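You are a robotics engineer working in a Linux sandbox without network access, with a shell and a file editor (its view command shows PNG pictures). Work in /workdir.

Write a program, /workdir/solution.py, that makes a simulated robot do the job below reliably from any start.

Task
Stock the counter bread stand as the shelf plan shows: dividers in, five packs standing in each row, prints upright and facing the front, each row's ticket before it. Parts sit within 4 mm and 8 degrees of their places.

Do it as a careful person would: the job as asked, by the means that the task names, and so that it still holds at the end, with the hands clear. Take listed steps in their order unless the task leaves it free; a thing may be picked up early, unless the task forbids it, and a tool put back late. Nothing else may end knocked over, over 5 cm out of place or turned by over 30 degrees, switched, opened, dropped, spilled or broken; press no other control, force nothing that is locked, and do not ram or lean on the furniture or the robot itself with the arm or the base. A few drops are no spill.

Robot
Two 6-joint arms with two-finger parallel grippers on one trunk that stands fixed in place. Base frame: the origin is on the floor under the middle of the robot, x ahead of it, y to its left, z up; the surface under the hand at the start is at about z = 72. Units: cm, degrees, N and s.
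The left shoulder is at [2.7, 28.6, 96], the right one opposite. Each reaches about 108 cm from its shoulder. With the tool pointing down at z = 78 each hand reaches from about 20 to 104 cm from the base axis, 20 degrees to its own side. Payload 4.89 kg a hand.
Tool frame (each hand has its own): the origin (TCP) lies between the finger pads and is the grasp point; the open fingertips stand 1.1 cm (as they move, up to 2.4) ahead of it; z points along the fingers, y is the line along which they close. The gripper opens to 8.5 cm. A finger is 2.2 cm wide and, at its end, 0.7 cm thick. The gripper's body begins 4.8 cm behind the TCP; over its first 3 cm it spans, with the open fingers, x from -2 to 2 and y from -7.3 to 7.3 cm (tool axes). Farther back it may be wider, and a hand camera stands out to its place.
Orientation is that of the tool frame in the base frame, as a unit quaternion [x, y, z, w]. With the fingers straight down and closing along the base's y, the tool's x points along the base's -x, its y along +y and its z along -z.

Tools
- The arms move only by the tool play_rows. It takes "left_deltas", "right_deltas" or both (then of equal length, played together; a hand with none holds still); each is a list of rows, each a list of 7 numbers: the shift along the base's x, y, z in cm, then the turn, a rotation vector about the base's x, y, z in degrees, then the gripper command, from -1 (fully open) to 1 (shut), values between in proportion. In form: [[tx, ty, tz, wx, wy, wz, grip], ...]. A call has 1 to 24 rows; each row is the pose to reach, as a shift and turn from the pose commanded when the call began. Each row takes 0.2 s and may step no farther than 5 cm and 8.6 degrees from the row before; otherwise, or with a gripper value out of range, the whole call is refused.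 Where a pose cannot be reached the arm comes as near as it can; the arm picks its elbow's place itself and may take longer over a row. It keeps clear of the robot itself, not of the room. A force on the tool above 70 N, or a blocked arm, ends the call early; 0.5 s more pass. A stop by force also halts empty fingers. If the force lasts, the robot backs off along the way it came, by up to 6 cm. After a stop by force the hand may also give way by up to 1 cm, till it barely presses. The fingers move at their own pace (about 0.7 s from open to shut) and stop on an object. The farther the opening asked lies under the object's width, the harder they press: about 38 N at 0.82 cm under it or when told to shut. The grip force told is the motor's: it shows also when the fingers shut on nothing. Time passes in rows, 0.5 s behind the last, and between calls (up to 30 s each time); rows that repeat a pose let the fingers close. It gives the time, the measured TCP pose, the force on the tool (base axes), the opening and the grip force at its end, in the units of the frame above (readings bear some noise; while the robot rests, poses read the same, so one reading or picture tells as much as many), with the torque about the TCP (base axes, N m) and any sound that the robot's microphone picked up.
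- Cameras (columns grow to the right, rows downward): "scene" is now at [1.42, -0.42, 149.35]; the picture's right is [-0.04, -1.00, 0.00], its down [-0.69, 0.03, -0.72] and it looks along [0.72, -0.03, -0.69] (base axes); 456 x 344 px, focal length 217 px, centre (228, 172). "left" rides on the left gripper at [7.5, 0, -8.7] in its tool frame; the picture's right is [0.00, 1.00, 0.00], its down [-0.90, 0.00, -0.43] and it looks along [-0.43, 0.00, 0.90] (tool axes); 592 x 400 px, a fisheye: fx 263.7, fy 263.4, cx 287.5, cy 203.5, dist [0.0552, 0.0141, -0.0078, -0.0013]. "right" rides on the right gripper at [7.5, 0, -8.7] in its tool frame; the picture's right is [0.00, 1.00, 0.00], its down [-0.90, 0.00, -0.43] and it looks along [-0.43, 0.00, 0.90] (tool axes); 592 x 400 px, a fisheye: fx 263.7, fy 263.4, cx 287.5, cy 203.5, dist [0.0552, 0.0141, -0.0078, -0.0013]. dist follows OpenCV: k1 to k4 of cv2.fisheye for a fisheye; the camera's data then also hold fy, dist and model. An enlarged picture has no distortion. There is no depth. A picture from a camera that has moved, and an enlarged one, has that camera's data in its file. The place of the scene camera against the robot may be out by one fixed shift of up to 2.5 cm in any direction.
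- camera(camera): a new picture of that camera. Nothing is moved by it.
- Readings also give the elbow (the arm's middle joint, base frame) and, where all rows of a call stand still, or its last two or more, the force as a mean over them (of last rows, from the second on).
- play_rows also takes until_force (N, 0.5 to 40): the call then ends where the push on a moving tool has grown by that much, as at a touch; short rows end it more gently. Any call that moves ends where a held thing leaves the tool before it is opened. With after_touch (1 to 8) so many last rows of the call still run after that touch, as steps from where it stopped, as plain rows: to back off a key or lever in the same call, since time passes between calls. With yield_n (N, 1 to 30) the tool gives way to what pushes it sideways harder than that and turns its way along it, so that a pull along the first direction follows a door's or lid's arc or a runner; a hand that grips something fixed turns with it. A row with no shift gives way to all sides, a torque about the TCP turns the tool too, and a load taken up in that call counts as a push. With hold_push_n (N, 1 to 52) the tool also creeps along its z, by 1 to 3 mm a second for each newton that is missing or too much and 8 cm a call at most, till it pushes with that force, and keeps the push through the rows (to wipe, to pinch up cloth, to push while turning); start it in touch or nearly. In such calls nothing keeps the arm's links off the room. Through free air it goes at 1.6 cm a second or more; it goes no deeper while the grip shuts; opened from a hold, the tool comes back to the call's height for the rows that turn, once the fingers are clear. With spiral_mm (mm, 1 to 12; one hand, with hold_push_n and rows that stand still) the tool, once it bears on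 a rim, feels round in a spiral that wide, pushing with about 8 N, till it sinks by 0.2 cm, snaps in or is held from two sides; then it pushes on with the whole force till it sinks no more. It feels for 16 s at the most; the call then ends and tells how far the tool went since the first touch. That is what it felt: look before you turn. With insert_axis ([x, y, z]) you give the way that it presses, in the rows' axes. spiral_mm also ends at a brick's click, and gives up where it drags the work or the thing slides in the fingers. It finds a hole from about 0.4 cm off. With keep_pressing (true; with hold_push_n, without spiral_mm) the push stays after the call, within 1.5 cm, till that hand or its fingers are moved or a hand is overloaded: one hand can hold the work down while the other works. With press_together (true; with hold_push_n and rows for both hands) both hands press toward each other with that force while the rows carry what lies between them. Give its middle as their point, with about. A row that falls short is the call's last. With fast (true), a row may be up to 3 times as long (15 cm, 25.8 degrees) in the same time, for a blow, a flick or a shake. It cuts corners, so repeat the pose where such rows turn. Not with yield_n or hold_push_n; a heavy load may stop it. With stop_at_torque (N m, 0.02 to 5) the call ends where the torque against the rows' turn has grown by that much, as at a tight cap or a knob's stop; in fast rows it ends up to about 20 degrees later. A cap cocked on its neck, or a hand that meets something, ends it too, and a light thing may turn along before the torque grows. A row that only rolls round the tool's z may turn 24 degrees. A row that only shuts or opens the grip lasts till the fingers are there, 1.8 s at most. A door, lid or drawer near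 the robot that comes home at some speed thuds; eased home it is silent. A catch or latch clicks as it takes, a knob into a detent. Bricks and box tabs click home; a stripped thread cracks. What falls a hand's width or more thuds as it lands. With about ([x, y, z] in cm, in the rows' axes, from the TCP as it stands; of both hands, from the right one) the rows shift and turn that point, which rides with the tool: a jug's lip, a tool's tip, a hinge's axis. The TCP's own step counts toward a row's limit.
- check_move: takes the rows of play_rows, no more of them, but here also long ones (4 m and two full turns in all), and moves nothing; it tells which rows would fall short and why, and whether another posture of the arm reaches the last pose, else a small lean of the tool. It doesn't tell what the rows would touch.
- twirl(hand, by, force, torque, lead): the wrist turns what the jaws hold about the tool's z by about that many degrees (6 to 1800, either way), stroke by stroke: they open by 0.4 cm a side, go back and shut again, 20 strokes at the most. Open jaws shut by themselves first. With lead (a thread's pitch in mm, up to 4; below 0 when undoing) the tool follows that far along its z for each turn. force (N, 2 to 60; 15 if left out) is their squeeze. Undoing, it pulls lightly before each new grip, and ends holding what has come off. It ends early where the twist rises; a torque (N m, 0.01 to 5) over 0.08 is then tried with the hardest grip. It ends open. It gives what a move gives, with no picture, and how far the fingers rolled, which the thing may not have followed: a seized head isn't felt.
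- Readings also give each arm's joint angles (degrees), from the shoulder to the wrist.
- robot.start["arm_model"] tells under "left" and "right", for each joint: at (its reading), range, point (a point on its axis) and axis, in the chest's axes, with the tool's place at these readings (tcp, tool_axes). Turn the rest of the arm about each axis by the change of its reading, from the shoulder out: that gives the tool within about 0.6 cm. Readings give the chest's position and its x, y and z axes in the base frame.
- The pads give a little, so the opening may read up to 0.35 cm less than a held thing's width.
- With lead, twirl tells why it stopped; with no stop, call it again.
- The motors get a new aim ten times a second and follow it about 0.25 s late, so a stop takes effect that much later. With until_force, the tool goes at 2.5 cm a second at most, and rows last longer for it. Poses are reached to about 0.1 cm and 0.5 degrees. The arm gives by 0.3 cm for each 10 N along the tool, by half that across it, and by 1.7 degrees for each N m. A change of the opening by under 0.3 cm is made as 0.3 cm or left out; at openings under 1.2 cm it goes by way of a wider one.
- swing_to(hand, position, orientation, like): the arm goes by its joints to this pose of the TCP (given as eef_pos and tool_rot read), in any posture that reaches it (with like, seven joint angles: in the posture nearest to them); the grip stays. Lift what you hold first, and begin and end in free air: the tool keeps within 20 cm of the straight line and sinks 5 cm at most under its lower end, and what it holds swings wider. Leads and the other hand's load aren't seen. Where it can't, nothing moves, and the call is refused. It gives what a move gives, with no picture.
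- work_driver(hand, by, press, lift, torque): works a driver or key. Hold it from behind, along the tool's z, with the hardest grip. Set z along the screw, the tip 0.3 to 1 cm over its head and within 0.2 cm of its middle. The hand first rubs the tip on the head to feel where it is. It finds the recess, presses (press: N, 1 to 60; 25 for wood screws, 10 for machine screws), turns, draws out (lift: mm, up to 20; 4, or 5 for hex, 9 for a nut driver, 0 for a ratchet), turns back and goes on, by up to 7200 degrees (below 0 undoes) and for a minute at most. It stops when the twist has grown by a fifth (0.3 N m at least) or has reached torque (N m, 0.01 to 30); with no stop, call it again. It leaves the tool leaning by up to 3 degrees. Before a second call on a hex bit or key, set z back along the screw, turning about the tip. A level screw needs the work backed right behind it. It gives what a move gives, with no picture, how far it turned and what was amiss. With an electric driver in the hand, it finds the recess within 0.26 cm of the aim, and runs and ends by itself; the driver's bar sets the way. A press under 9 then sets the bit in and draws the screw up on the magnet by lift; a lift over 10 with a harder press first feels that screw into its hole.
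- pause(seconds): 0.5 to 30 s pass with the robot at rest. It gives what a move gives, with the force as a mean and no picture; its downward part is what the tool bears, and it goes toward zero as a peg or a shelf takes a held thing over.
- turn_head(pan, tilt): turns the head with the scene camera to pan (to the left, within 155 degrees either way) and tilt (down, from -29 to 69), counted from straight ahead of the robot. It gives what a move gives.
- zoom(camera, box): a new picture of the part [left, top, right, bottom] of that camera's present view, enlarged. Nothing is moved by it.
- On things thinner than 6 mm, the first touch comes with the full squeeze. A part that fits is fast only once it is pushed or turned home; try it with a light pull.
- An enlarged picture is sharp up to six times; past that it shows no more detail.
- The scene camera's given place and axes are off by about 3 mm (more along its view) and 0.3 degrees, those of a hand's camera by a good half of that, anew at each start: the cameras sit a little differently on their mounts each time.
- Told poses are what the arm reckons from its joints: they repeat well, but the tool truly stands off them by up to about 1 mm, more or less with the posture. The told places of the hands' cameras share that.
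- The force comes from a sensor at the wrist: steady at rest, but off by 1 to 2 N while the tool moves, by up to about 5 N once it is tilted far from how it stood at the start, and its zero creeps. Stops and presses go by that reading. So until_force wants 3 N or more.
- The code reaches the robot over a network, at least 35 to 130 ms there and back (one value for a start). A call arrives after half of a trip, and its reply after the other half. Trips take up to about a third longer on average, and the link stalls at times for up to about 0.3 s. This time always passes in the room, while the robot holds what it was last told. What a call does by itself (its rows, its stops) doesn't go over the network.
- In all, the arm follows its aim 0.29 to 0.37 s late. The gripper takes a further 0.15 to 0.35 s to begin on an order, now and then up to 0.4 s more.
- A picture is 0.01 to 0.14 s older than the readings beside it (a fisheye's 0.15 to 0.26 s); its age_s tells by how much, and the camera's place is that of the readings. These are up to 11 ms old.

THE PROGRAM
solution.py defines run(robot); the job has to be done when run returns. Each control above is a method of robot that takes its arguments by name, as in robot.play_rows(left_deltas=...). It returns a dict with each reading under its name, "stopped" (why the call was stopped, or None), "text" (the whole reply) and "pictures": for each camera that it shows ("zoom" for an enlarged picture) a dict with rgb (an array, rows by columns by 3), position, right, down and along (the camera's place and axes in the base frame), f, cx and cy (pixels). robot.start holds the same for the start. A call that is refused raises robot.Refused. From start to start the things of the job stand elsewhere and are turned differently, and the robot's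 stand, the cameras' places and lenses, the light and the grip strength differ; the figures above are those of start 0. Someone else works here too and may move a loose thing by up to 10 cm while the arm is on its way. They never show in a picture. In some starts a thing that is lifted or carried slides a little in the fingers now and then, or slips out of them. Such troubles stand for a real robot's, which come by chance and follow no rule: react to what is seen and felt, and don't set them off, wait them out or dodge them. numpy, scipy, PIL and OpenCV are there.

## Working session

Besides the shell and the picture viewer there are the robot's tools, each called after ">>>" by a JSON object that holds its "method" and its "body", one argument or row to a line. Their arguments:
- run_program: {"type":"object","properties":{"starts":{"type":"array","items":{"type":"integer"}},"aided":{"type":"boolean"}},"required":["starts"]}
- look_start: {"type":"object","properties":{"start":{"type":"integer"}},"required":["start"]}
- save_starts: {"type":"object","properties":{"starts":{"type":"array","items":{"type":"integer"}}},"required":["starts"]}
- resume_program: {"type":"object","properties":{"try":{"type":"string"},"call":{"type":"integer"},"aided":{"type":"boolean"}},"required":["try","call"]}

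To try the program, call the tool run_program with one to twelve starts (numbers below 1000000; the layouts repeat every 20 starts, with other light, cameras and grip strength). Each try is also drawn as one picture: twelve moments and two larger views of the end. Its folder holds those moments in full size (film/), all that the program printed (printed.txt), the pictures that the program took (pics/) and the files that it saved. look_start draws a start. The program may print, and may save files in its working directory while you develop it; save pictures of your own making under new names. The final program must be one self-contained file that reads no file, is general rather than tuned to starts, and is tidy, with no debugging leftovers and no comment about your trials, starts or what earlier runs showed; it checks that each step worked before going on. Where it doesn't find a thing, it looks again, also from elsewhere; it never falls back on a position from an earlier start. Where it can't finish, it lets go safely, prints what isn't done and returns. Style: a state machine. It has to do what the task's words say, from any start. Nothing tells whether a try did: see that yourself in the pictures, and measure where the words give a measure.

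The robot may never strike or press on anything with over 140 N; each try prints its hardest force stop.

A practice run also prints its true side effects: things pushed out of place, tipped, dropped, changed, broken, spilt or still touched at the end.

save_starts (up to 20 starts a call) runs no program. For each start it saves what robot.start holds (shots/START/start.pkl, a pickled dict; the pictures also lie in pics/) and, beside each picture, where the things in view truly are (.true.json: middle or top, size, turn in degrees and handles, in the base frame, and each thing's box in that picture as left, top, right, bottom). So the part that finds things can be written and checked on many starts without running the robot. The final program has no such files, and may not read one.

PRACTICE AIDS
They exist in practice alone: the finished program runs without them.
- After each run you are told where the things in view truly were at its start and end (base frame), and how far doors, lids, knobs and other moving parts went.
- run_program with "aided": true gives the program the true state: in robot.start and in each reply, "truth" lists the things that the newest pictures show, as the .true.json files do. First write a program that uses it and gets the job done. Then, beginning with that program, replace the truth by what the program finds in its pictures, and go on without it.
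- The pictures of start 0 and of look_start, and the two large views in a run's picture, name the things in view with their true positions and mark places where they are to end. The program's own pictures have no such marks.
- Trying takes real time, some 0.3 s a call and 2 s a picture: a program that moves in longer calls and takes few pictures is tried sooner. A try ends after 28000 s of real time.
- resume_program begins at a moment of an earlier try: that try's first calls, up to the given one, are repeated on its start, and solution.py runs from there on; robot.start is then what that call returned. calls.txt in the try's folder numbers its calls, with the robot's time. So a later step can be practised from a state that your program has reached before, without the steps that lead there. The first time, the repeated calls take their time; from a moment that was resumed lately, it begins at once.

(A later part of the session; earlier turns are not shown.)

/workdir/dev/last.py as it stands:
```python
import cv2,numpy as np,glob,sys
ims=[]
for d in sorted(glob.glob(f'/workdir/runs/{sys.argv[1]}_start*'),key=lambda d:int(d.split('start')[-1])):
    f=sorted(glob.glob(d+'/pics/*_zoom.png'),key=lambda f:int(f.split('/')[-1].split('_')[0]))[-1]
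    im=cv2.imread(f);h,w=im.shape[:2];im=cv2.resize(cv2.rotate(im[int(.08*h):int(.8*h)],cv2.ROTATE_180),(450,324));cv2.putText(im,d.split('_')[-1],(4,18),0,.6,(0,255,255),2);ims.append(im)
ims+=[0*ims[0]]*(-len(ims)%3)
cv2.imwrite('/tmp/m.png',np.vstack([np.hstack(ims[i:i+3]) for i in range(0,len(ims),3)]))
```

View /tmp/m.png

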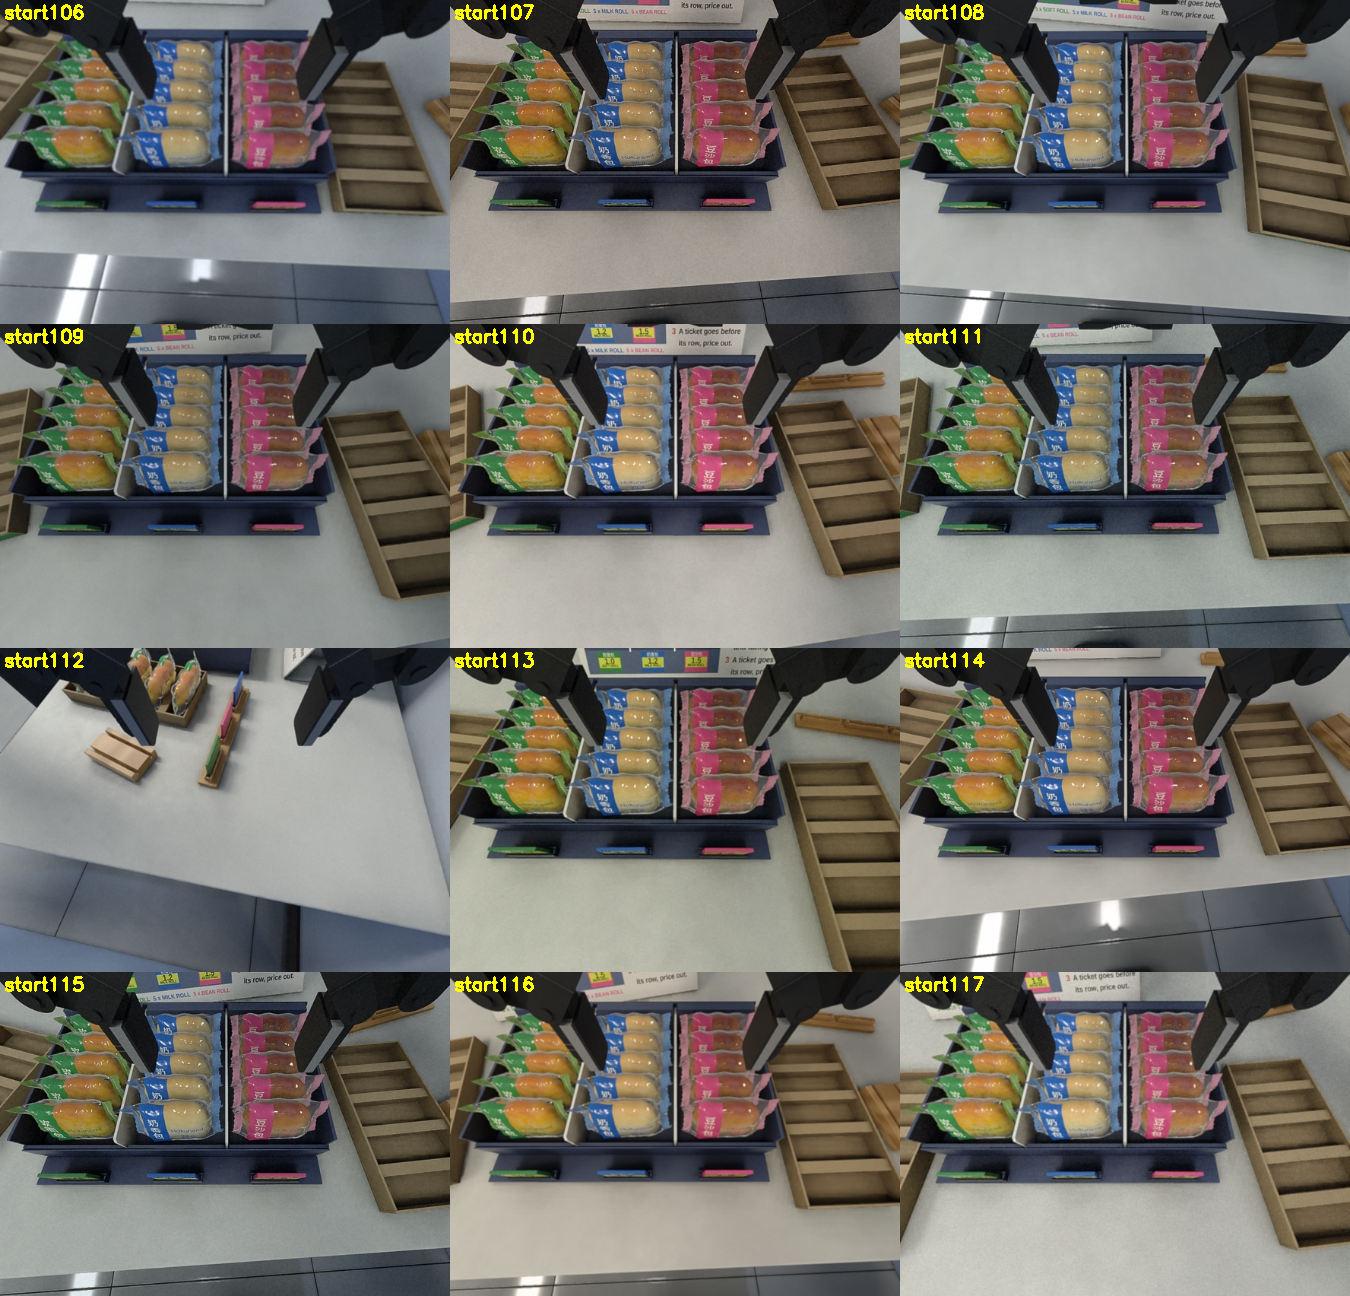

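>>> {"method": "run_program", "body": {
  "starts": [118,119,120,121,122,125,126,128,129,131,132,134]
}}

```text
start 118: the program ran to its end; ended at 1148 s after 505 calls; force stops 0; side effects: none; picture: runs/068_start118/film.png
truly, at the start (base frame, cm): counter bread stand middle [76.9, -10.0, 76.0], turned -86.0 degrees; row divider middle [71.0, -53.1, 75.3], turned -69.0 degrees; row divider middle [72.3, -56.5, 75.3], turned -69.0 degrees; fresh soft roll pack middle [61.9, -40.4, 75.7], turned -85.0 degrees; fresh soft roll pack middle [67.1, -39.9, 75.7], turned -85.0 degrees; fresh soft roll pack middle [72.3, -39.4, 75.7], turned -85.0 degrees; fresh soft roll pack middle [77.5, -38.9, 75.7], turned -85.0 degrees; fresh soft roll pack middle [82.5, -38.4, 75.7], turned -86.0 degrees; soft roll ticket middle [94.8, -54.5, 75.0], turned -71.0 degrees; fresh milk roll pack middle [68.9, 33.2, 75.7], turned -71.0 degrees; fresh milk roll pack middle [73.8, 35.0, 75.7], turned -71.0 degrees; fresh milk roll pack middle [78.7, 36.7, 75.7], turned -71.0 degrees; fresh milk roll pack middle [83.6, 38.4, 75.7], turned -71.0 degrees; fresh milk roll pack middle [88.4, 40.1, 75.7], turned -71.0 degrees; milk roll ticket middle [89.9, -40.1, 75.0], turned -71.0 degrees; fresh bean roll pack middle [73.0, 21.4, 75.7], turned -71.0 degrees
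truly, at the end (base frame, cm): counter bread stand middle [76.9, -10.0, 76.0], turned -86.0 degrees; row divider middle [79.3, -16.1, 76.9], turned -86.0 degrees; row divider middle [78.3, -3.6, 76.9], turned -86.0 degrees; fresh soft roll pack middle [84.6, 3.3, 77.7], turned -85.0 degrees; fresh soft roll pack middle [81.0, 3.0, 77.7], turned -85.0 degrees; fresh soft roll pack middle [77.4, 2.6, 77.7], turned -84.0 degrees; fresh soft roll pack middle [73.9, 2.4, 77.7], turned -84.0 degrees; fresh soft roll pack middle [70.3, 2.2, 77.7], turned -84.0 degrees; soft roll ticket middle [63.7, 1.6, 75.0], turned -86.0 degrees; fresh milk roll pack middle [85.6, -9.3, 77.7], turned -85.0 degrees; fresh milk roll pack middle [82.0, -9.6, 77.7], turned -84.0 degrees; fresh milk roll pack middle [78.4, -9.9, 77.7], turned -84.0 degrees; fresh milk roll pack middle [74.8, -10.2, 77.7], turned -84.0 degrees; fresh milk roll pack middle [71.2, -10.4, 77.7], turned -84.0 degrees; milk roll ticket middle [64.7, -11.0, 75.0], turned -86.0 degrees; fresh bean roll pack middle [86.6, -21.9, 77.7], turned -86.0 degrees
The stand is stocked.

start 119: the program ran to its end; ended at 1106 s after 470 calls; force stops 0; side effects: none; picture: runs/068_start119/film.png
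truly, at the start (base frame, cm): counter bread stand middle [73.7, -8.9, 76.0], turned -87.0 degrees; row divider middle [75.3, -52.2, 75.3], turned -117.0 degrees; row divider middle [73.7, -55.4, 75.3], turned -117.0 degrees; fresh soft roll pack middle [64.9, -38.4, 75.7], turned -86.0 degrees; fresh soft roll pack middle [70.0, -38.0, 75.7], turned -86.0 degrees; fresh soft roll pack middle [75.2, -37.6, 75.7], turned -86.0 degrees; fresh soft roll pack middle [80.4, -37.2, 75.7], turned -86.0 degrees; fresh soft roll pack middle [85.5, -36.9, 75.7], turned -87.0 degrees; soft roll ticket middle [95.5, -50.6, 75.0], turned -103.0 degrees; fresh milk roll pack middle [67.8, 33.7, 75.7], turned -88.0 degrees; fresh milk roll pack middle [73.0, 33.9, 75.7], turned -88.0 degrees; fresh milk roll pack middle [78.2, 34.2, 75.7], turned -88.0 degrees; fresh milk roll pack middle [83.4, 34.4, 75.7], turned -88.0 degrees; fresh milk roll pack middle [88.5, 34.7, 75.7], turned -88.0 degrees; milk roll ticket middle [99.0, -35.8, 75.0], turned -103.0 degrees; fresh bean roll pack middle [68.4, 21.2, 75.7], turned -88.0 degrees
truly, at the end (base frame, cm): counter bread stand middle [73.7, -8.9, 76.0], turned -87.0 degrees; row divider middle [75.3, -2.6, 76.9], turned -88.0 degrees; row divider middle [75.9, -15.2, 76.9], turned -87.0 degrees; fresh soft roll pack middle [81.8, 4.0, 77.7], turned -87.0 degrees; fresh soft roll pack middle [78.2, 3.9, 77.7], turned -87.0 degrees; fresh soft roll pack middle [74.6, 3.7, 77.7], turned -86.0 degrees; fresh soft roll pack middle [71.0, 3.6, 77.7], turned -86.0 degrees; fresh soft roll pack middle [67.4, 3.4, 77.7], turned -86.0 degrees; soft roll ticket middle [60.9, 3.1, 75.0], turned -88.0 degrees; fresh milk roll pack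 middle [82.3, -8.7, 77.7], turned -87.0 degrees; fresh milk roll pack middle [78.7, -8.8, 77.7], turned -86.0 degrees; fresh milk roll pack middle [75.1, -8.9, 77.7], turned -86.0 degrees; fresh milk roll pack middle [71.6, -9.1, 77.7], turned -86.0 degrees; fresh milk roll pack middle [67.9, -9.1, 77.7], turned -86.0 degrees; milk roll ticket middle [61.4, -9.6, 75.0], turned -87.0 degrees; fresh bean roll pack middle [82.9, -21.2, 77.7], turned -87.0 degrees
The stand is stocked.

start 120: the program ran to its end; ended at 1549 s after 628 calls; force stops 0; side effects: none; picture: runs/068_start120/film.png
truly, at the start (base frame, cm): counter bread stand middle [76.9, -5.5, 76.0], turned -95.0 degrees; row divider middle [80.9, -47.7, 75.3], turned -74.0 degrees; row divider middle [81.8, -51.2, 75.3], turned -74.0 degrees; fresh soft roll pack middle [68.1, -35.3, 75.7], turned -86.0 degrees; fresh soft roll pack middle [73.3, -34.9, 75.7], turned -86.0 degrees; fresh soft roll pack middle [78.5, -34.5, 75.7], turned -86.0 degrees; fresh soft roll pack middle [83.7, -34.0, 75.7], turned -86.0 degrees; fresh soft roll pack middle [88.8, -33.6, 75.7], turned -86.0 degrees; soft roll ticket middle [98.6, -41.4, 75.0], turned -122.0 degrees; fresh milk roll pack middle [69.3, 40.7, 75.7], turned -88.0 degrees; fresh milk roll pack middle [74.5, 41.0, 75.7], turned -88.0 degrees; fresh milk roll pack middle [79.7, 41.2, 75.7], turned -88.0 degrees; fresh milk roll pack middle [84.9, 41.5, 75.7], turned -88.0 degrees; fresh milk roll pack middle [90.0, 41.7, 75.7], turned -88.0 degrees; milk roll ticket middle [106.7, -28.5, 75.0], turned -122.0 degrees; fresh bean roll pack middle [69.9, 28.2, 75.7], turned -88.0 degrees
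truly, at the end (base frame, cm): counter bread stand middle [76.9, -5.5, 76.0], turned -95.0 degrees; row divider middle [79.4, 0.6, 76.9], turned -95.0 degrees; row divider middle [78.3, -11.9, 76.9], turned -95.0 degrees; fresh soft roll pack middle [86.7, 6.4, 77.7], turned -96.0 degrees; fresh soft roll pack middle [83.1, 6.7, 77.7], turned -95.0 degrees; fresh soft roll pack middle [79.6, 7.1, 77.7], turned -94.0 degrees; fresh soft roll pack middle [76.0, 7.3, 77.7], turned -94.0 degrees; fresh soft roll pack middle [72.4, 7.7, 77.7], turned -94.0 degrees; soft roll ticket middle [65.8, 8.1, 75.0], turned -95.0 degrees; fresh milk roll pack middle [85.6, -6.3, 77.7], turned -95.0 degrees; fresh milk roll pack middle [82.0, -5.9, 77.7], turned -94.0 degrees; fresh milk roll pack middle [78.5, -5.6, 77.7], turned -94.0 degrees; fresh milk roll pack middle [74.9, -5.2, 77.7], turned -93.0 degrees; fresh milk roll pack middle [71.3, -4.9, 77.7], turned -93.0 degrees; milk roll ticket middle [64.7, -4.4, 75.0], turned -95.0 degrees; fresh bean roll pack middle [84.6, -18.7, 77.7], turned -95.0 degrees
The stand is stocked.

start 121: the program ran to its end; ended at 1134 s after 499 calls; force stops 0; side effects: none; picture: runs/068_start121/film.png
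truly, at the start (base frame, cm): counter bread stand middle [83.8, -2.9, 76.0], turned -90.0 degrees; row divider middle [74.5, -49.7, 75.3], turned -102.0 degrees; row divider middle [73.7, -53.3, 75.3], turned -102.0 degrees; fresh soft roll pack middle [62.1, -34.8, 75.7], turned -94.0 degrees; fresh soft roll pack middle [67.3, -35.1, 75.7], turned -94.0 degrees; fresh soft roll pack middle [72.4, -35.4, 75.7], turned -94.0 degrees; fresh soft roll pack middle [77.6, -35.7, 75.7], turned -94.0 degrees; fresh soft roll pack middle [82.7, -36.0, 75.7], turned -94.0 degrees; soft roll ticket middle [96.5, -42.3, 75.0], turned -108.0 degrees; fresh milk roll pack middle [65.0, 38.3, 75.7], turned -76.0 degrees; fresh milk roll pack middle [70.0, 39.5, 75.7], turned -76.0 degrees; fresh milk roll pack middle [75.0, 40.8, 75.7], turned -76.0 degrees; fresh milk roll pack middle [80.1, 42.1, 75.7], turned -76.0 degrees; fresh milk roll pack middle [85.1, 43.3, 75.7], turned -77.0 degrees; milk roll ticket middle [101.2, -27.9, 75.0], turned -108.0 degrees; fresh bean roll pack middle [68.0, 26.1, 75.7], turned -76.0 degrees
truly, at the end (base frame, cm): counter bread stand middle [83.8, -2.9, 76.0], turned -90.0 degrees; row divider middle [85.7, 3.5, 76.9], turned -90.0 degrees; row divider middle [85.7, -9.2, 76.9], turned -90.0 degrees; fresh soft roll pack middle [92.4, 9.7, 77.7], turned -90.0 degrees; fresh soft roll pack middle [88.8, 9.9, 77.7], turned -89.0 degrees; fresh soft roll pack middle [85.2, 9.7, 77.7], turned -90.0 degrees; fresh soft roll pack middle [81.6, 9.7, 77.7], turned -89.0 degrees; fresh soft roll pack middle [78.0, 9.7, 77.7], turned -88.0 degrees; soft roll ticket middle [71.4, 9.7, 75.0], turned -90.0 degrees; fresh milk roll pack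 middle [92.4, -2.9, 77.7], turned -89.0 degrees; fresh milk roll pack middle [88.8, -2.8, 77.7], turned -89.0 degrees; fresh milk roll pack middle [85.2, -2.9, 77.7], turned -88.0 degrees; fresh milk roll pack middle [81.6, -2.8, 77.7], turned -88.0 degrees; fresh milk roll pack middle [78.0, -2.9, 77.7], turned -88.0 degrees; milk roll ticket middle [71.5, -3.0, 75.0], turned -90.0 degrees; fresh bean roll pack middle [92.5, -15.2, 77.7], turned -90.0 degrees
The stand is stocked.

start 122: the program ran to its end; ended at 1100 s after 475 calls; force stops 0; side effects: none; picture: runs/068_start122/film.png
truly, at the start (base frame, cm): counter bread stand middle [71.9, 0.7, 76.0], turned -93.0 degrees; row divider middle [71.8, -44.5, 75.3], turned -78.0 degrees; row divider middle [72.5, -48.1, 75.3], turned -78.0 degrees; fresh soft roll pack middle [59.1, -28.6, 75.7], turned -96.0 degrees; fresh soft roll pack middle [64.3, -29.1, 75.7], turned -95.0 degrees; fresh soft roll pack middle [69.4, -29.5, 75.7], turned -95.0 degrees; fresh soft roll pack middle [74.6, -30.0, 75.7], turned -96.0 degrees; fresh soft roll pack middle [79.7, -30.4, 75.7], turned -96.0 degrees; soft roll ticket middle [89.2, -46.0, 75.0], turned -92.0 degrees; fresh milk roll pack middle [73.2, 46.4, 75.7], turned -102.0 degrees; fresh milk roll pack middle [78.3, 45.3, 75.7], turned -102.0 degrees; fresh milk roll pack middle [83.4, 44.3, 75.7], turned -102.0 degrees; fresh milk roll pack middle [88.5, 43.2, 75.7], turned -102.0 degrees; fresh milk roll pack middle [93.5, 42.2, 75.7], turned -103.0 degrees; milk roll ticket middle [89.7, -30.8, 75.0], turned -92.0 degrees; fresh bean roll pack middle [70.7, 34.1, 75.7], turned -102.0 degrees
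truly, at the end (base frame, cm): counter bread stand middle [71.9, 0.7, 76.0], turned -93.0 degrees; row divider middle [74.1, 6.9, 76.9], turned -93.0 degrees; row divider middle [73.4, -5.6, 76.9], turned -93.0 degrees; fresh soft roll pack middle [81.3, 12.8, 77.7], turned -93.0 degrees; fresh soft roll pack middle [77.7, 13.0, 77.7], turned -93.0 degrees; fresh soft roll pack middle [74.1, 13.2, 77.7], turned -93.0 degrees; fresh soft roll pack middle [70.5, 13.6, 77.7], turned -93.0 degrees; fresh soft roll pack middle [66.9, 13.6, 77.7], turned -92.0 degrees; soft roll ticket middle [60.4, 13.9, 75.0], turned -93.0 degrees; fresh milk roll pack middle [80.6, 0.3, 77.7], turned -93.0 degrees; fresh milk roll pack middle [77.0, 0.5, 77.7], turned -92.0 degrees; fresh milk roll pack middle [73.4, 0.8, 77.7], turned -92.0 degrees; fresh milk roll pack middle [69.8, 0.8, 77.7], turned -92.0 degrees; fresh milk roll pack middle [66.2, 1.1, 77.7], turned -92.0 degrees; milk roll ticket middle [59.7, 1.4, 75.0], turned -93.0 degrees; fresh bean roll pack middle [79.9, -12.4, 77.7], turned -93.0 degrees
The stand is stocked.

start 125: the program ran to its end; ended at 1175 s after 497 calls; force stops 0; side effects: none; picture: runs/068_start125/film.png
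truly, at the start (base frame, cm): counter bread stand middle [69.8, -15.9, 76.0], turned -89.0 degrees; row divider middle [68.3, -59.9, 75.3], turned -97.0 degrees; row divider middle [67.8, -63.5, 75.3], turned -97.0 degrees; fresh soft roll pack middle [57.2, -45.4, 75.7], turned -89.0 degrees; fresh soft roll pack middle [62.4, -45.4, 75.7], turned -89.0 degrees; fresh soft roll pack middle [67.6, -45.3, 75.7], turned -89.0 degrees; fresh soft roll pack middle [72.8, -45.2, 75.7], turned -89.0 degrees; fresh soft roll pack middle [77.9, -45.1, 75.7], turned -90.0 degrees; soft roll ticket middle [91.4, -56.2, 75.0], turned -117.0 degrees; fresh milk roll pack middle [58.0, 26.0, 75.7], turned -67.0 degrees; fresh milk roll pack middle [62.8, 28.0, 75.7], turned -67.0 degrees; fresh milk roll pack middle [67.6, 30.1, 75.7], turned -67.0 degrees; fresh milk roll pack middle [72.3, 32.1, 75.7], turned -67.0 degrees; fresh milk roll pack middle [77.0, 34.1, 75.7], turned -68.0 degrees; milk roll ticket middle [98.4, -42.7, 75.0], turned -117.0 degrees; fresh bean roll pack middle [62.9, 14.5, 75.7], turned -67.0 degrees
truly, at the end (base frame, cm): counter bread stand middle [69.8, -15.9, 76.0], turned -89.0 degrees; row divider middle [71.6, -9.6, 76.9], turned -89.0 degrees; row divider middle [71.8, -22.2, 76.9], turned -89.0 degrees; fresh soft roll pack middle [78.3, -3.2, 77.7], turned -90.0 degrees; fresh soft roll pack middle [74.8, -3.3, 77.7], turned -90.0 degrees; fresh soft roll pack middle [71.1, -3.4, 77.7], turned -88.0 degrees; fresh soft roll pack middle [67.5, -3.3, 77.7], turned -88.0 degrees; fresh soft roll pack middle [64.0, -3.5, 77.7], turned -89.0 degrees; soft roll ticket middle [57.4, -3.5, 75.0], turned -89.0 degrees; fresh milk roll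 pack middle [78.4, -15.7, 77.7], turned -88.0 degrees; fresh milk roll pack middle [74.9, -15.9, 77.7], turned -88.0 degrees; fresh milk roll pack middle [71.3, -15.9, 77.7], turned -88.0 degrees; fresh milk roll pack middle [67.7, -15.9, 77.7], turned -88.0 degrees; fresh milk roll pack middle [64.0, -15.9, 77.7], turned -88.0 degrees; milk roll ticket middle [57.5, -16.0, 75.0], turned -89.0 degrees; fresh bean roll pack middle [78.7, -28.4, 77.7], turned -90.0 degrees
The stand is stocked.

start 126: the program ran to its end; ended at 1096 s after 473 calls; force stops 0; side effects: none; picture: runs/068_start126/film.png
truly, at the start (base frame, cm): counter bread stand middle [72.2, -11.1, 76.0], turned -88.0 degrees; row divider middle [73.4, -54.4, 75.3], turned -71.0 degrees; row divider middle [74.6, -57.8, 75.3], turned -71.0 degrees; fresh soft roll pack middle [63.5, -38.8, 75.7], turned -90.0 degrees; fresh soft roll pack middle [68.7, -38.8, 75.7], turned -90.0 degrees; fresh soft roll pack middle [73.9, -38.8, 75.7], turned -90.0 degrees; fresh soft roll pack middle [79.1, -38.8, 75.7], turned -90.0 degrees; fresh soft roll pack middle [84.2, -38.8, 75.7], turned -91.0 degrees; soft roll ticket middle [92.9, -40.6, 75.0], turned -83.0 degrees; fresh milk roll pack middle [76.3, 36.0, 75.7], turned -102.0 degrees; fresh milk roll pack middle [81.4, 35.0, 75.7], turned -102.0 degrees; fresh milk roll pack middle [86.5, 34.0, 75.7], turned -101.0 degrees; fresh milk roll pack middle [91.6, 32.9, 75.7], turned -102.0 degrees; fresh milk roll pack middle [96.6, 32.0, 75.7], turned -102.0 degrees; milk roll ticket middle [91.1, -25.5, 75.0], turned -83.0 degrees; fresh bean roll pack middle [73.8, 23.7, 75.7], turned -102.0 degrees
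truly, at the end (base frame, cm): counter bread stand middle [72.2, -11.1, 76.0], turned -88.0 degrees; row divider middle [74.0, -4.7, 76.9], turned -88.0 degrees; row divider middle [74.4, -17.3, 76.9], turned -88.0 degrees; fresh soft roll pack middle [80.6, 1.8, 77.7], turned -88.0 degrees; fresh soft roll pack middle [77.0, 1.7, 77.7], turned -87.0 degrees; fresh soft roll pack middle [73.4, 1.5, 77.7], turned -87.0 degrees; fresh soft roll pack middle [69.8, 1.4, 77.7], turned -87.0 degrees; fresh soft roll pack middle [66.2, 1.3, 77.7], turned -87.0 degrees; soft roll ticket middle [59.6, 1.2, 75.0], turned -88.0 degrees; fresh milk roll pack middle [80.9, -10.8, 77.7], turned -88.0 degrees; fresh milk roll pack middle [77.3, -10.9, 77.7], turned -87.0 degrees; fresh milk roll pack middle [73.7, -11.0, 77.7], turned -87.0 degrees; fresh milk roll pack middle [70.1, -11.2, 77.7], turned -87.0 degrees; fresh milk roll pack middle [66.5, -11.2, 77.7], turned -87.0 degrees; milk roll ticket middle [60.0, -11.4, 75.0], turned -88.0 degrees; fresh bean roll pack middle [81.3, -23.4, 77.7], turned -88.0 degrees
The stand is stocked.

start 128: the program ran to its end; ended at 1093 s after 472 calls; force stops 0; side effects: none; picture: runs/068_start128/film.png
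truly, at the start (base frame, cm): counter bread stand middle [71.2, 1.5, 76.0], turned -87.0 degrees; row divider middle [72.1, -42.3, 75.3], turned -95.0 degrees; row divider middle [71.8, -45.8, 75.3], turned -95.0 degrees; fresh soft roll pack middle [59.4, -28.4, 75.7], turned -98.0 degrees; fresh soft roll pack middle [64.5, -29.0, 75.7], turned -97.0 degrees; fresh soft roll pack middle [69.7, -29.7, 75.7], turned -97.0 degrees; fresh soft roll pack middle [74.8, -30.3, 75.7], turned -98.0 degrees; fresh soft roll pack middle [79.9, -30.9, 75.7], turned -98.0 degrees; soft roll ticket middle [90.6, -35.7, 75.0], turned -89.0 degrees; fresh milk roll pack middle [62.7, 42.6, 75.7], turned -72.0 degrees; fresh milk roll pack middle [67.6, 44.2, 75.7], turned -72.0 degrees; fresh milk roll pack middle [72.5, 45.8, 75.7], turned -72.0 degrees; fresh milk roll pack middle [77.5, 47.5, 75.7], turned -72.0 degrees; fresh milk roll pack middle [82.3, 49.1, 75.7], turned -72.0 degrees; milk roll ticket middle [90.2, -20.5, 75.0], turned -89.0 degrees; fresh bean roll pack middle [66.6, 30.7, 75.7], turned -72.0 degrees
truly, at the end (base frame, cm): counter bread stand middle [71.2, 1.5, 76.0], turned -87.0 degrees; row divider middle [72.7, 7.9, 76.9], turned -87.0 degrees; row divider middle [73.4, -4.7, 76.9], turned -87.0 degrees; fresh soft roll pack middle [79.2, 14.4, 77.7], turned -87.0 degrees; fresh soft roll pack middle [75.6, 14.3, 77.7], turned -86.0 degrees; fresh soft roll pack middle [72.0, 14.1, 77.7], turned -86.0 degrees; fresh soft roll pack middle [68.4, 13.9, 77.7], turned -86.0 degrees; fresh soft roll pack middle [64.8, 13.7, 77.7], turned -86.0 degrees; soft roll ticket middle [58.3, 13.4, 75.0], turned -87.0 degrees; fresh milk roll pack middle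 [79.8, 2.0, 77.7], turned -85.0 degrees; fresh milk roll pack middle [76.2, 1.8, 77.7], turned -85.0 degrees; fresh milk roll pack middle [72.7, 1.5, 77.7], turned -85.0 degrees; fresh milk roll pack middle [69.1, 1.4, 77.7], turned -85.0 degrees; fresh milk roll pack middle [65.4, 1.3, 77.7], turned -85.0 degrees; milk roll ticket middle [58.9, 0.8, 75.0], turned -87.0 degrees; fresh bean roll pack middle [80.6, -10.6, 77.7], turned -87.0 degrees
The stand is stocked.

start 129: the program ran to its end; ended at 1124 s after 486 calls; force stops 0; side effects: none; picture: runs/068_start129/film.png
truly, at the start (base frame, cm): counter bread stand middle [71.9, -9.7, 76.0], turned -97.0 degrees; row divider middle [64.6, -49.4, 75.3], turned -100.0 degrees; row divider middle [63.9, -52.9, 75.3], turned -100.0 degrees; fresh soft roll pack middle [52.5, -39.0, 75.7], turned -91.0 degrees; fresh soft roll pack middle [57.7, -39.1, 75.7], turned -91.0 degrees; fresh soft roll pack middle [62.9, -39.2, 75.7], turned -91.0 degrees; fresh soft roll pack middle [68.1, -39.2, 75.7], turned -91.0 degrees; fresh soft roll pack middle [73.2, -39.3, 75.7], turned -92.0 degrees; soft roll ticket middle [92.3, -51.2, 75.0], turned -71.0 degrees; fresh milk roll pack middle [63.7, 32.5, 75.7], turned -81.0 degrees; fresh milk roll pack middle [68.8, 33.3, 75.7], turned -81.0 degrees; fresh milk roll pack middle [73.9, 34.1, 75.7], turned -81.0 degrees; fresh milk roll pack middle [79.1, 34.9, 75.7], turned -81.0 degrees; fresh milk roll pack middle [84.1, 35.8, 75.7], turned -82.0 degrees; milk roll ticket middle [87.3, -36.9, 75.0], turned -71.0 degrees; fresh bean roll pack middle [65.6, 20.1, 75.7], turned -81.0 degrees
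truly, at the end (base frame, cm): counter bread stand middle [71.9, -9.8, 76.0], turned -97.0 degrees; row divider middle [74.6, -3.7, 76.9], turned -97.0 degrees; row divider middle [73.0, -16.2, 76.9], turned -98.0 degrees; fresh soft roll pack middle [82.2, 1.8, 77.7], turned -97.0 degrees; fresh soft roll pack middle [78.6, 2.1, 77.7], turned -97.0 degrees; fresh soft roll pack middle [75.1, 2.5, 77.7], turned -96.0 degrees; fresh soft roll pack middle [71.5, 3.0, 77.7], turned -96.0 degrees; fresh soft roll pack middle [67.9, 3.5, 77.7], turned -96.0 degrees; soft roll ticket middle [61.4, 4.4, 75.0], turned -98.0 degrees; fresh milk roll pack middle [80.5, -10.9, 77.7], turned -97.0 degrees; fresh milk roll pack middle [77.0, -10.4, 77.7], turned -96.0 degrees; fresh milk roll pack middle [73.4, -9.9, 77.7], turned -96.0 degrees; fresh milk roll pack middle [69.8, -9.3, 77.7], turned -95.0 degrees; fresh milk roll pack middle [66.3, -8.9, 77.7], turned -96.0 degrees; milk roll ticket middle [59.8, -8.1, 75.0], turned -98.0 degrees; fresh bean roll pack middle [78.9, -23.2, 77.7], turned -98.0 degrees
The stand is stocked.

start 131: the program ran to its end; ended at 1168 s after 513 calls; force stops 0; side effects: none; picture: runs/068_start131/film.png
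truly, at the start (base frame, cm): counter bread stand middle [70.8, -4.8, 76.0], turned -91.0 degrees; row divider middle [63.6, -45.7, 75.3], turned -85.0 degrees; row divider middle [63.9, -49.3, 75.3], turned -85.0 degrees; fresh soft roll pack middle [58.1, -34.1, 75.7], turned -90.0 degrees; fresh soft roll pack middle [63.3, -34.0, 75.7], turned -90.0 degrees; fresh soft roll pack middle [68.5, -34.0, 75.7], turned -90.0 degrees; fresh soft roll pack middle [73.7, -34.0, 75.7], turned -90.0 degrees; fresh soft roll pack middle [78.8, -34.0, 75.7], turned -91.0 degrees; soft roll ticket middle [89.3, -40.8, 75.0], turned -93.0 degrees; fresh milk roll pack middle [59.9, 38.4, 75.7], turned -73.0 degrees; fresh milk roll pack middle [64.9, 39.9, 75.7], turned -74.0 degrees; fresh milk roll pack middle [69.8, 41.4, 75.7], turned -73.0 degrees; fresh milk roll pack middle [74.8, 42.9, 75.7], turned -73.0 degrees; fresh milk roll pack middle [79.7, 44.4, 75.7], turned -74.0 degrees; milk roll ticket middle [90.1, -25.6, 75.0], turned -93.0 degrees; fresh bean roll pack middle [63.5, 26.4, 75.7], turned -73.0 degrees
truly, at the end (base frame, cm): counter bread stand middle [70.8, -4.8, 76.0], turned -91.0 degrees; row divider middle [72.9, 1.5, 76.9], turned -91.0 degrees; row divider middle [72.6, -11.1, 76.9], turned -91.0 degrees; fresh soft roll pack middle [79.8, 7.7, 77.7], turned -91.0 degrees; fresh soft roll pack middle [76.2, 7.7, 77.7], turned -90.0 degrees; fresh soft roll pack middle [72.7, 7.7, 77.7], turned -90.0 degrees; fresh soft roll pack middle [69.1, 7.8, 77.7], turned -90.0 degrees; fresh soft roll pack middle [65.5, 8.0, 77.7], turned -91.0 degrees; soft roll ticket middle [58.9, 8.2, 75.0], turned -91.0 degrees; fresh milk roll pack middle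 [79.5, -5.0, 77.7], turned -91.0 degrees; fresh milk roll pack middle [75.9, -4.7, 77.7], turned -91.0 degrees; fresh milk roll pack middle [72.4, -4.8, 77.7], turned -91.0 degrees; fresh milk roll pack middle [68.8, -4.6, 77.7], turned -90.0 degrees; fresh milk roll pack middle [65.2, -4.5, 77.7], turned -90.0 degrees; milk roll ticket middle [58.6, -4.4, 75.0], turned -92.0 degrees; fresh bean roll pack middle [79.2, -17.5, 77.7], turned -92.0 degrees
The stand is stocked.

start 132: the program ran to its end; ended at 1101 s after 470 calls; force stops 0; side effects: none; picture: runs/068_start132/film.png
truly, at the start (base frame, cm): counter bread stand middle [76.5, 1.0, 76.0], turned -90.0 degrees; row divider middle [71.3, -41.3, 75.3], turned -108.0 degrees; row divider middle [70.2, -44.8, 75.3], turned -108.0 degrees; fresh soft roll pack middle [58.0, -26.3, 75.7], turned -96.0 degrees; fresh soft roll pack middle [63.2, -26.9, 75.7], turned -96.0 degrees; fresh soft roll pack middle [68.4, -27.4, 75.7], turned -96.0 degrees; fresh soft roll pack middle [73.5, -27.9, 75.7], turned -96.0 degrees; fresh soft roll pack middle [78.6, -28.4, 75.7], turned -97.0 degrees; soft roll ticket middle [86.6, -42.1, 75.0], turned -96.0 degrees; fresh milk roll pack middle [65.0, 42.2, 75.7], turned -72.0 degrees; fresh milk roll pack middle [69.9, 43.8, 75.7], turned -72.0 degrees; fresh milk roll pack middle [74.9, 45.4, 75.7], turned -72.0 degrees; fresh milk roll pack middle [79.8, 47.1, 75.7], turned -72.0 degrees; fresh milk roll pack middle [84.6, 48.7, 75.7], turned -72.0 degrees; milk roll ticket middle [88.2, -27.0, 75.0], turned -96.0 degrees; fresh bean roll pack middle [68.9, 30.3, 75.7], turned -72.0 degrees
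truly, at the end (base frame, cm): counter bread stand middle [76.5, 1.0, 76.0], turned -90.0 degrees; row divider middle [78.4, 7.3, 76.9], turned -90.0 degrees; row divider middle [78.4, -5.3, 76.9], turned -90.0 degrees; fresh soft roll pack middle [85.2, 13.4, 77.7], turned -90.0 degrees; fresh soft roll pack middle [81.6, 13.5, 77.7], turned -89.0 degrees; fresh soft roll pack middle [78.0, 13.6, 77.7], turned -89.0 degrees; fresh soft roll pack middle [74.4, 13.5, 77.7], turned -89.0 degrees; fresh soft roll pack middle [70.8, 13.6, 77.7], turned -89.0 degrees; soft roll ticket middle [64.2, 13.6, 75.0], turned -90.0 degrees; fresh milk roll pack middle [85.2, 1.0, 77.7], turned -90.0 degrees; fresh milk roll pack middle [81.6, 1.0, 77.7], turned -90.0 degrees; fresh milk roll pack middle [78.0, 1.0, 77.7], turned -89.0 degrees; fresh milk roll pack middle [74.4, 1.0, 77.7], turned -89.0 degrees; fresh milk roll pack middle [70.8, 1.1, 77.7], turned -88.0 degrees; milk roll ticket middle [64.2, 0.9, 75.0], turned -90.0 degrees; fresh bean roll pack middle [85.2, -11.6, 77.7], turned -90.0 degrees
The stand is stocked.

start 134: the program ran to its end; ended at 1127 s after 485 calls; force stops 0; side effects: none; picture: runs/068_start134/film.png
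truly, at the start (base frame, cm): counter bread stand middle [72.4, 1.0, 76.0], turned -95.0 degrees; row divider middle [73.6, -42.6, 75.3], turned -73.0 degrees; row divider middle [74.6, -46.0, 75.3], turned -73.0 degrees; fresh soft roll pack middle [60.9, -29.9, 75.7], turned -91.0 degrees; fresh soft roll pack middle [66.1, -29.9, 75.7], turned -91.0 degrees; fresh soft roll pack middle [71.3, -29.9, 75.7], turned -91.0 degrees; fresh soft roll pack middle [76.5, -29.9, 75.7], turned -91.0 degrees; fresh soft roll pack middle [81.6, -29.9, 75.7], turned -91.0 degrees; soft roll ticket middle [96.0, -43.8, 75.0], turned -99.0 degrees; fresh milk roll pack middle [74.5, 47.5, 75.7], turned -108.0 degrees; fresh milk roll pack middle [79.4, 46.0, 75.7], turned -108.0 degrees; fresh milk roll pack middle [84.4, 44.4, 75.7], turned -108.0 degrees; fresh milk roll pack middle [89.4, 42.8, 75.7], turned -108.0 degrees; fresh milk roll pack middle [94.2, 41.3, 75.7], turned -108.0 degrees; milk roll ticket middle [98.5, -28.8, 75.0], turned -99.0 degrees; fresh bean roll pack middle [70.7, 35.6, 75.7], turned -108.0 degrees
truly, at the end (base frame, cm): counter bread stand middle [72.4, 1.0, 76.0], turned -95.0 degrees; row divider middle [74.9, 7.1, 76.9], turned -95.0 degrees; row divider middle [73.8, -5.4, 76.9], turned -95.0 degrees; fresh soft roll pack middle [82.2, 12.8, 77.7], turned -95.0 degrees; fresh soft roll pack middle [78.6, 13.1, 77.7], turned -95.0 degrees; fresh soft roll pack middle [75.0, 13.4, 77.7], turned -94.0 degrees; fresh soft roll pack middle [71.4, 13.7, 77.7], turned -94.0 degrees; fresh soft roll pack middle [67.9, 14.1, 77.7], turned -93.0 degrees; soft roll ticket middle [61.3, 14.7, 75.0], turned -95.0 degrees; fresh milk roll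 pack middle [81.1, 0.3, 77.7], turned -94.0 degrees; fresh milk roll pack middle [77.5, 0.6, 77.7], turned -93.0 degrees; fresh milk roll pack middle [73.9, 0.9, 77.7], turned -94.0 degrees; fresh milk roll pack middle [70.3, 1.3, 77.7], turned -93.0 degrees; fresh milk roll pack middle [66.7, 1.7, 77.7], turned -93.0 degrees; milk roll ticket middle [60.2, 2.1, 75.0], turned -95.0 degrees; fresh bean roll pack middle [80.0, -12.3, 77.7], turned -94.0 degrees
The stand is stocked.
```

```bash
cd /workdir/dev && python last.py 068 && cp /tmp/m.png /tmp/last068.png && python slips.py 068 && cp /tmp/m.png /tmp/slips068.png
```

```text
start118 [] scene []
start119 [] scene []
start120 [220, 228, 345, 380, 395, 410, 426, 449, 612] scene []
start121 [] scene []
start122 [] scene []
start125 [120, 232] scene []
start126 [] scene []
start128 [] scene []
start129 [334] scene []
start131 [221, 511] scene []
start132 [] scene []
start134 [] scene []
```

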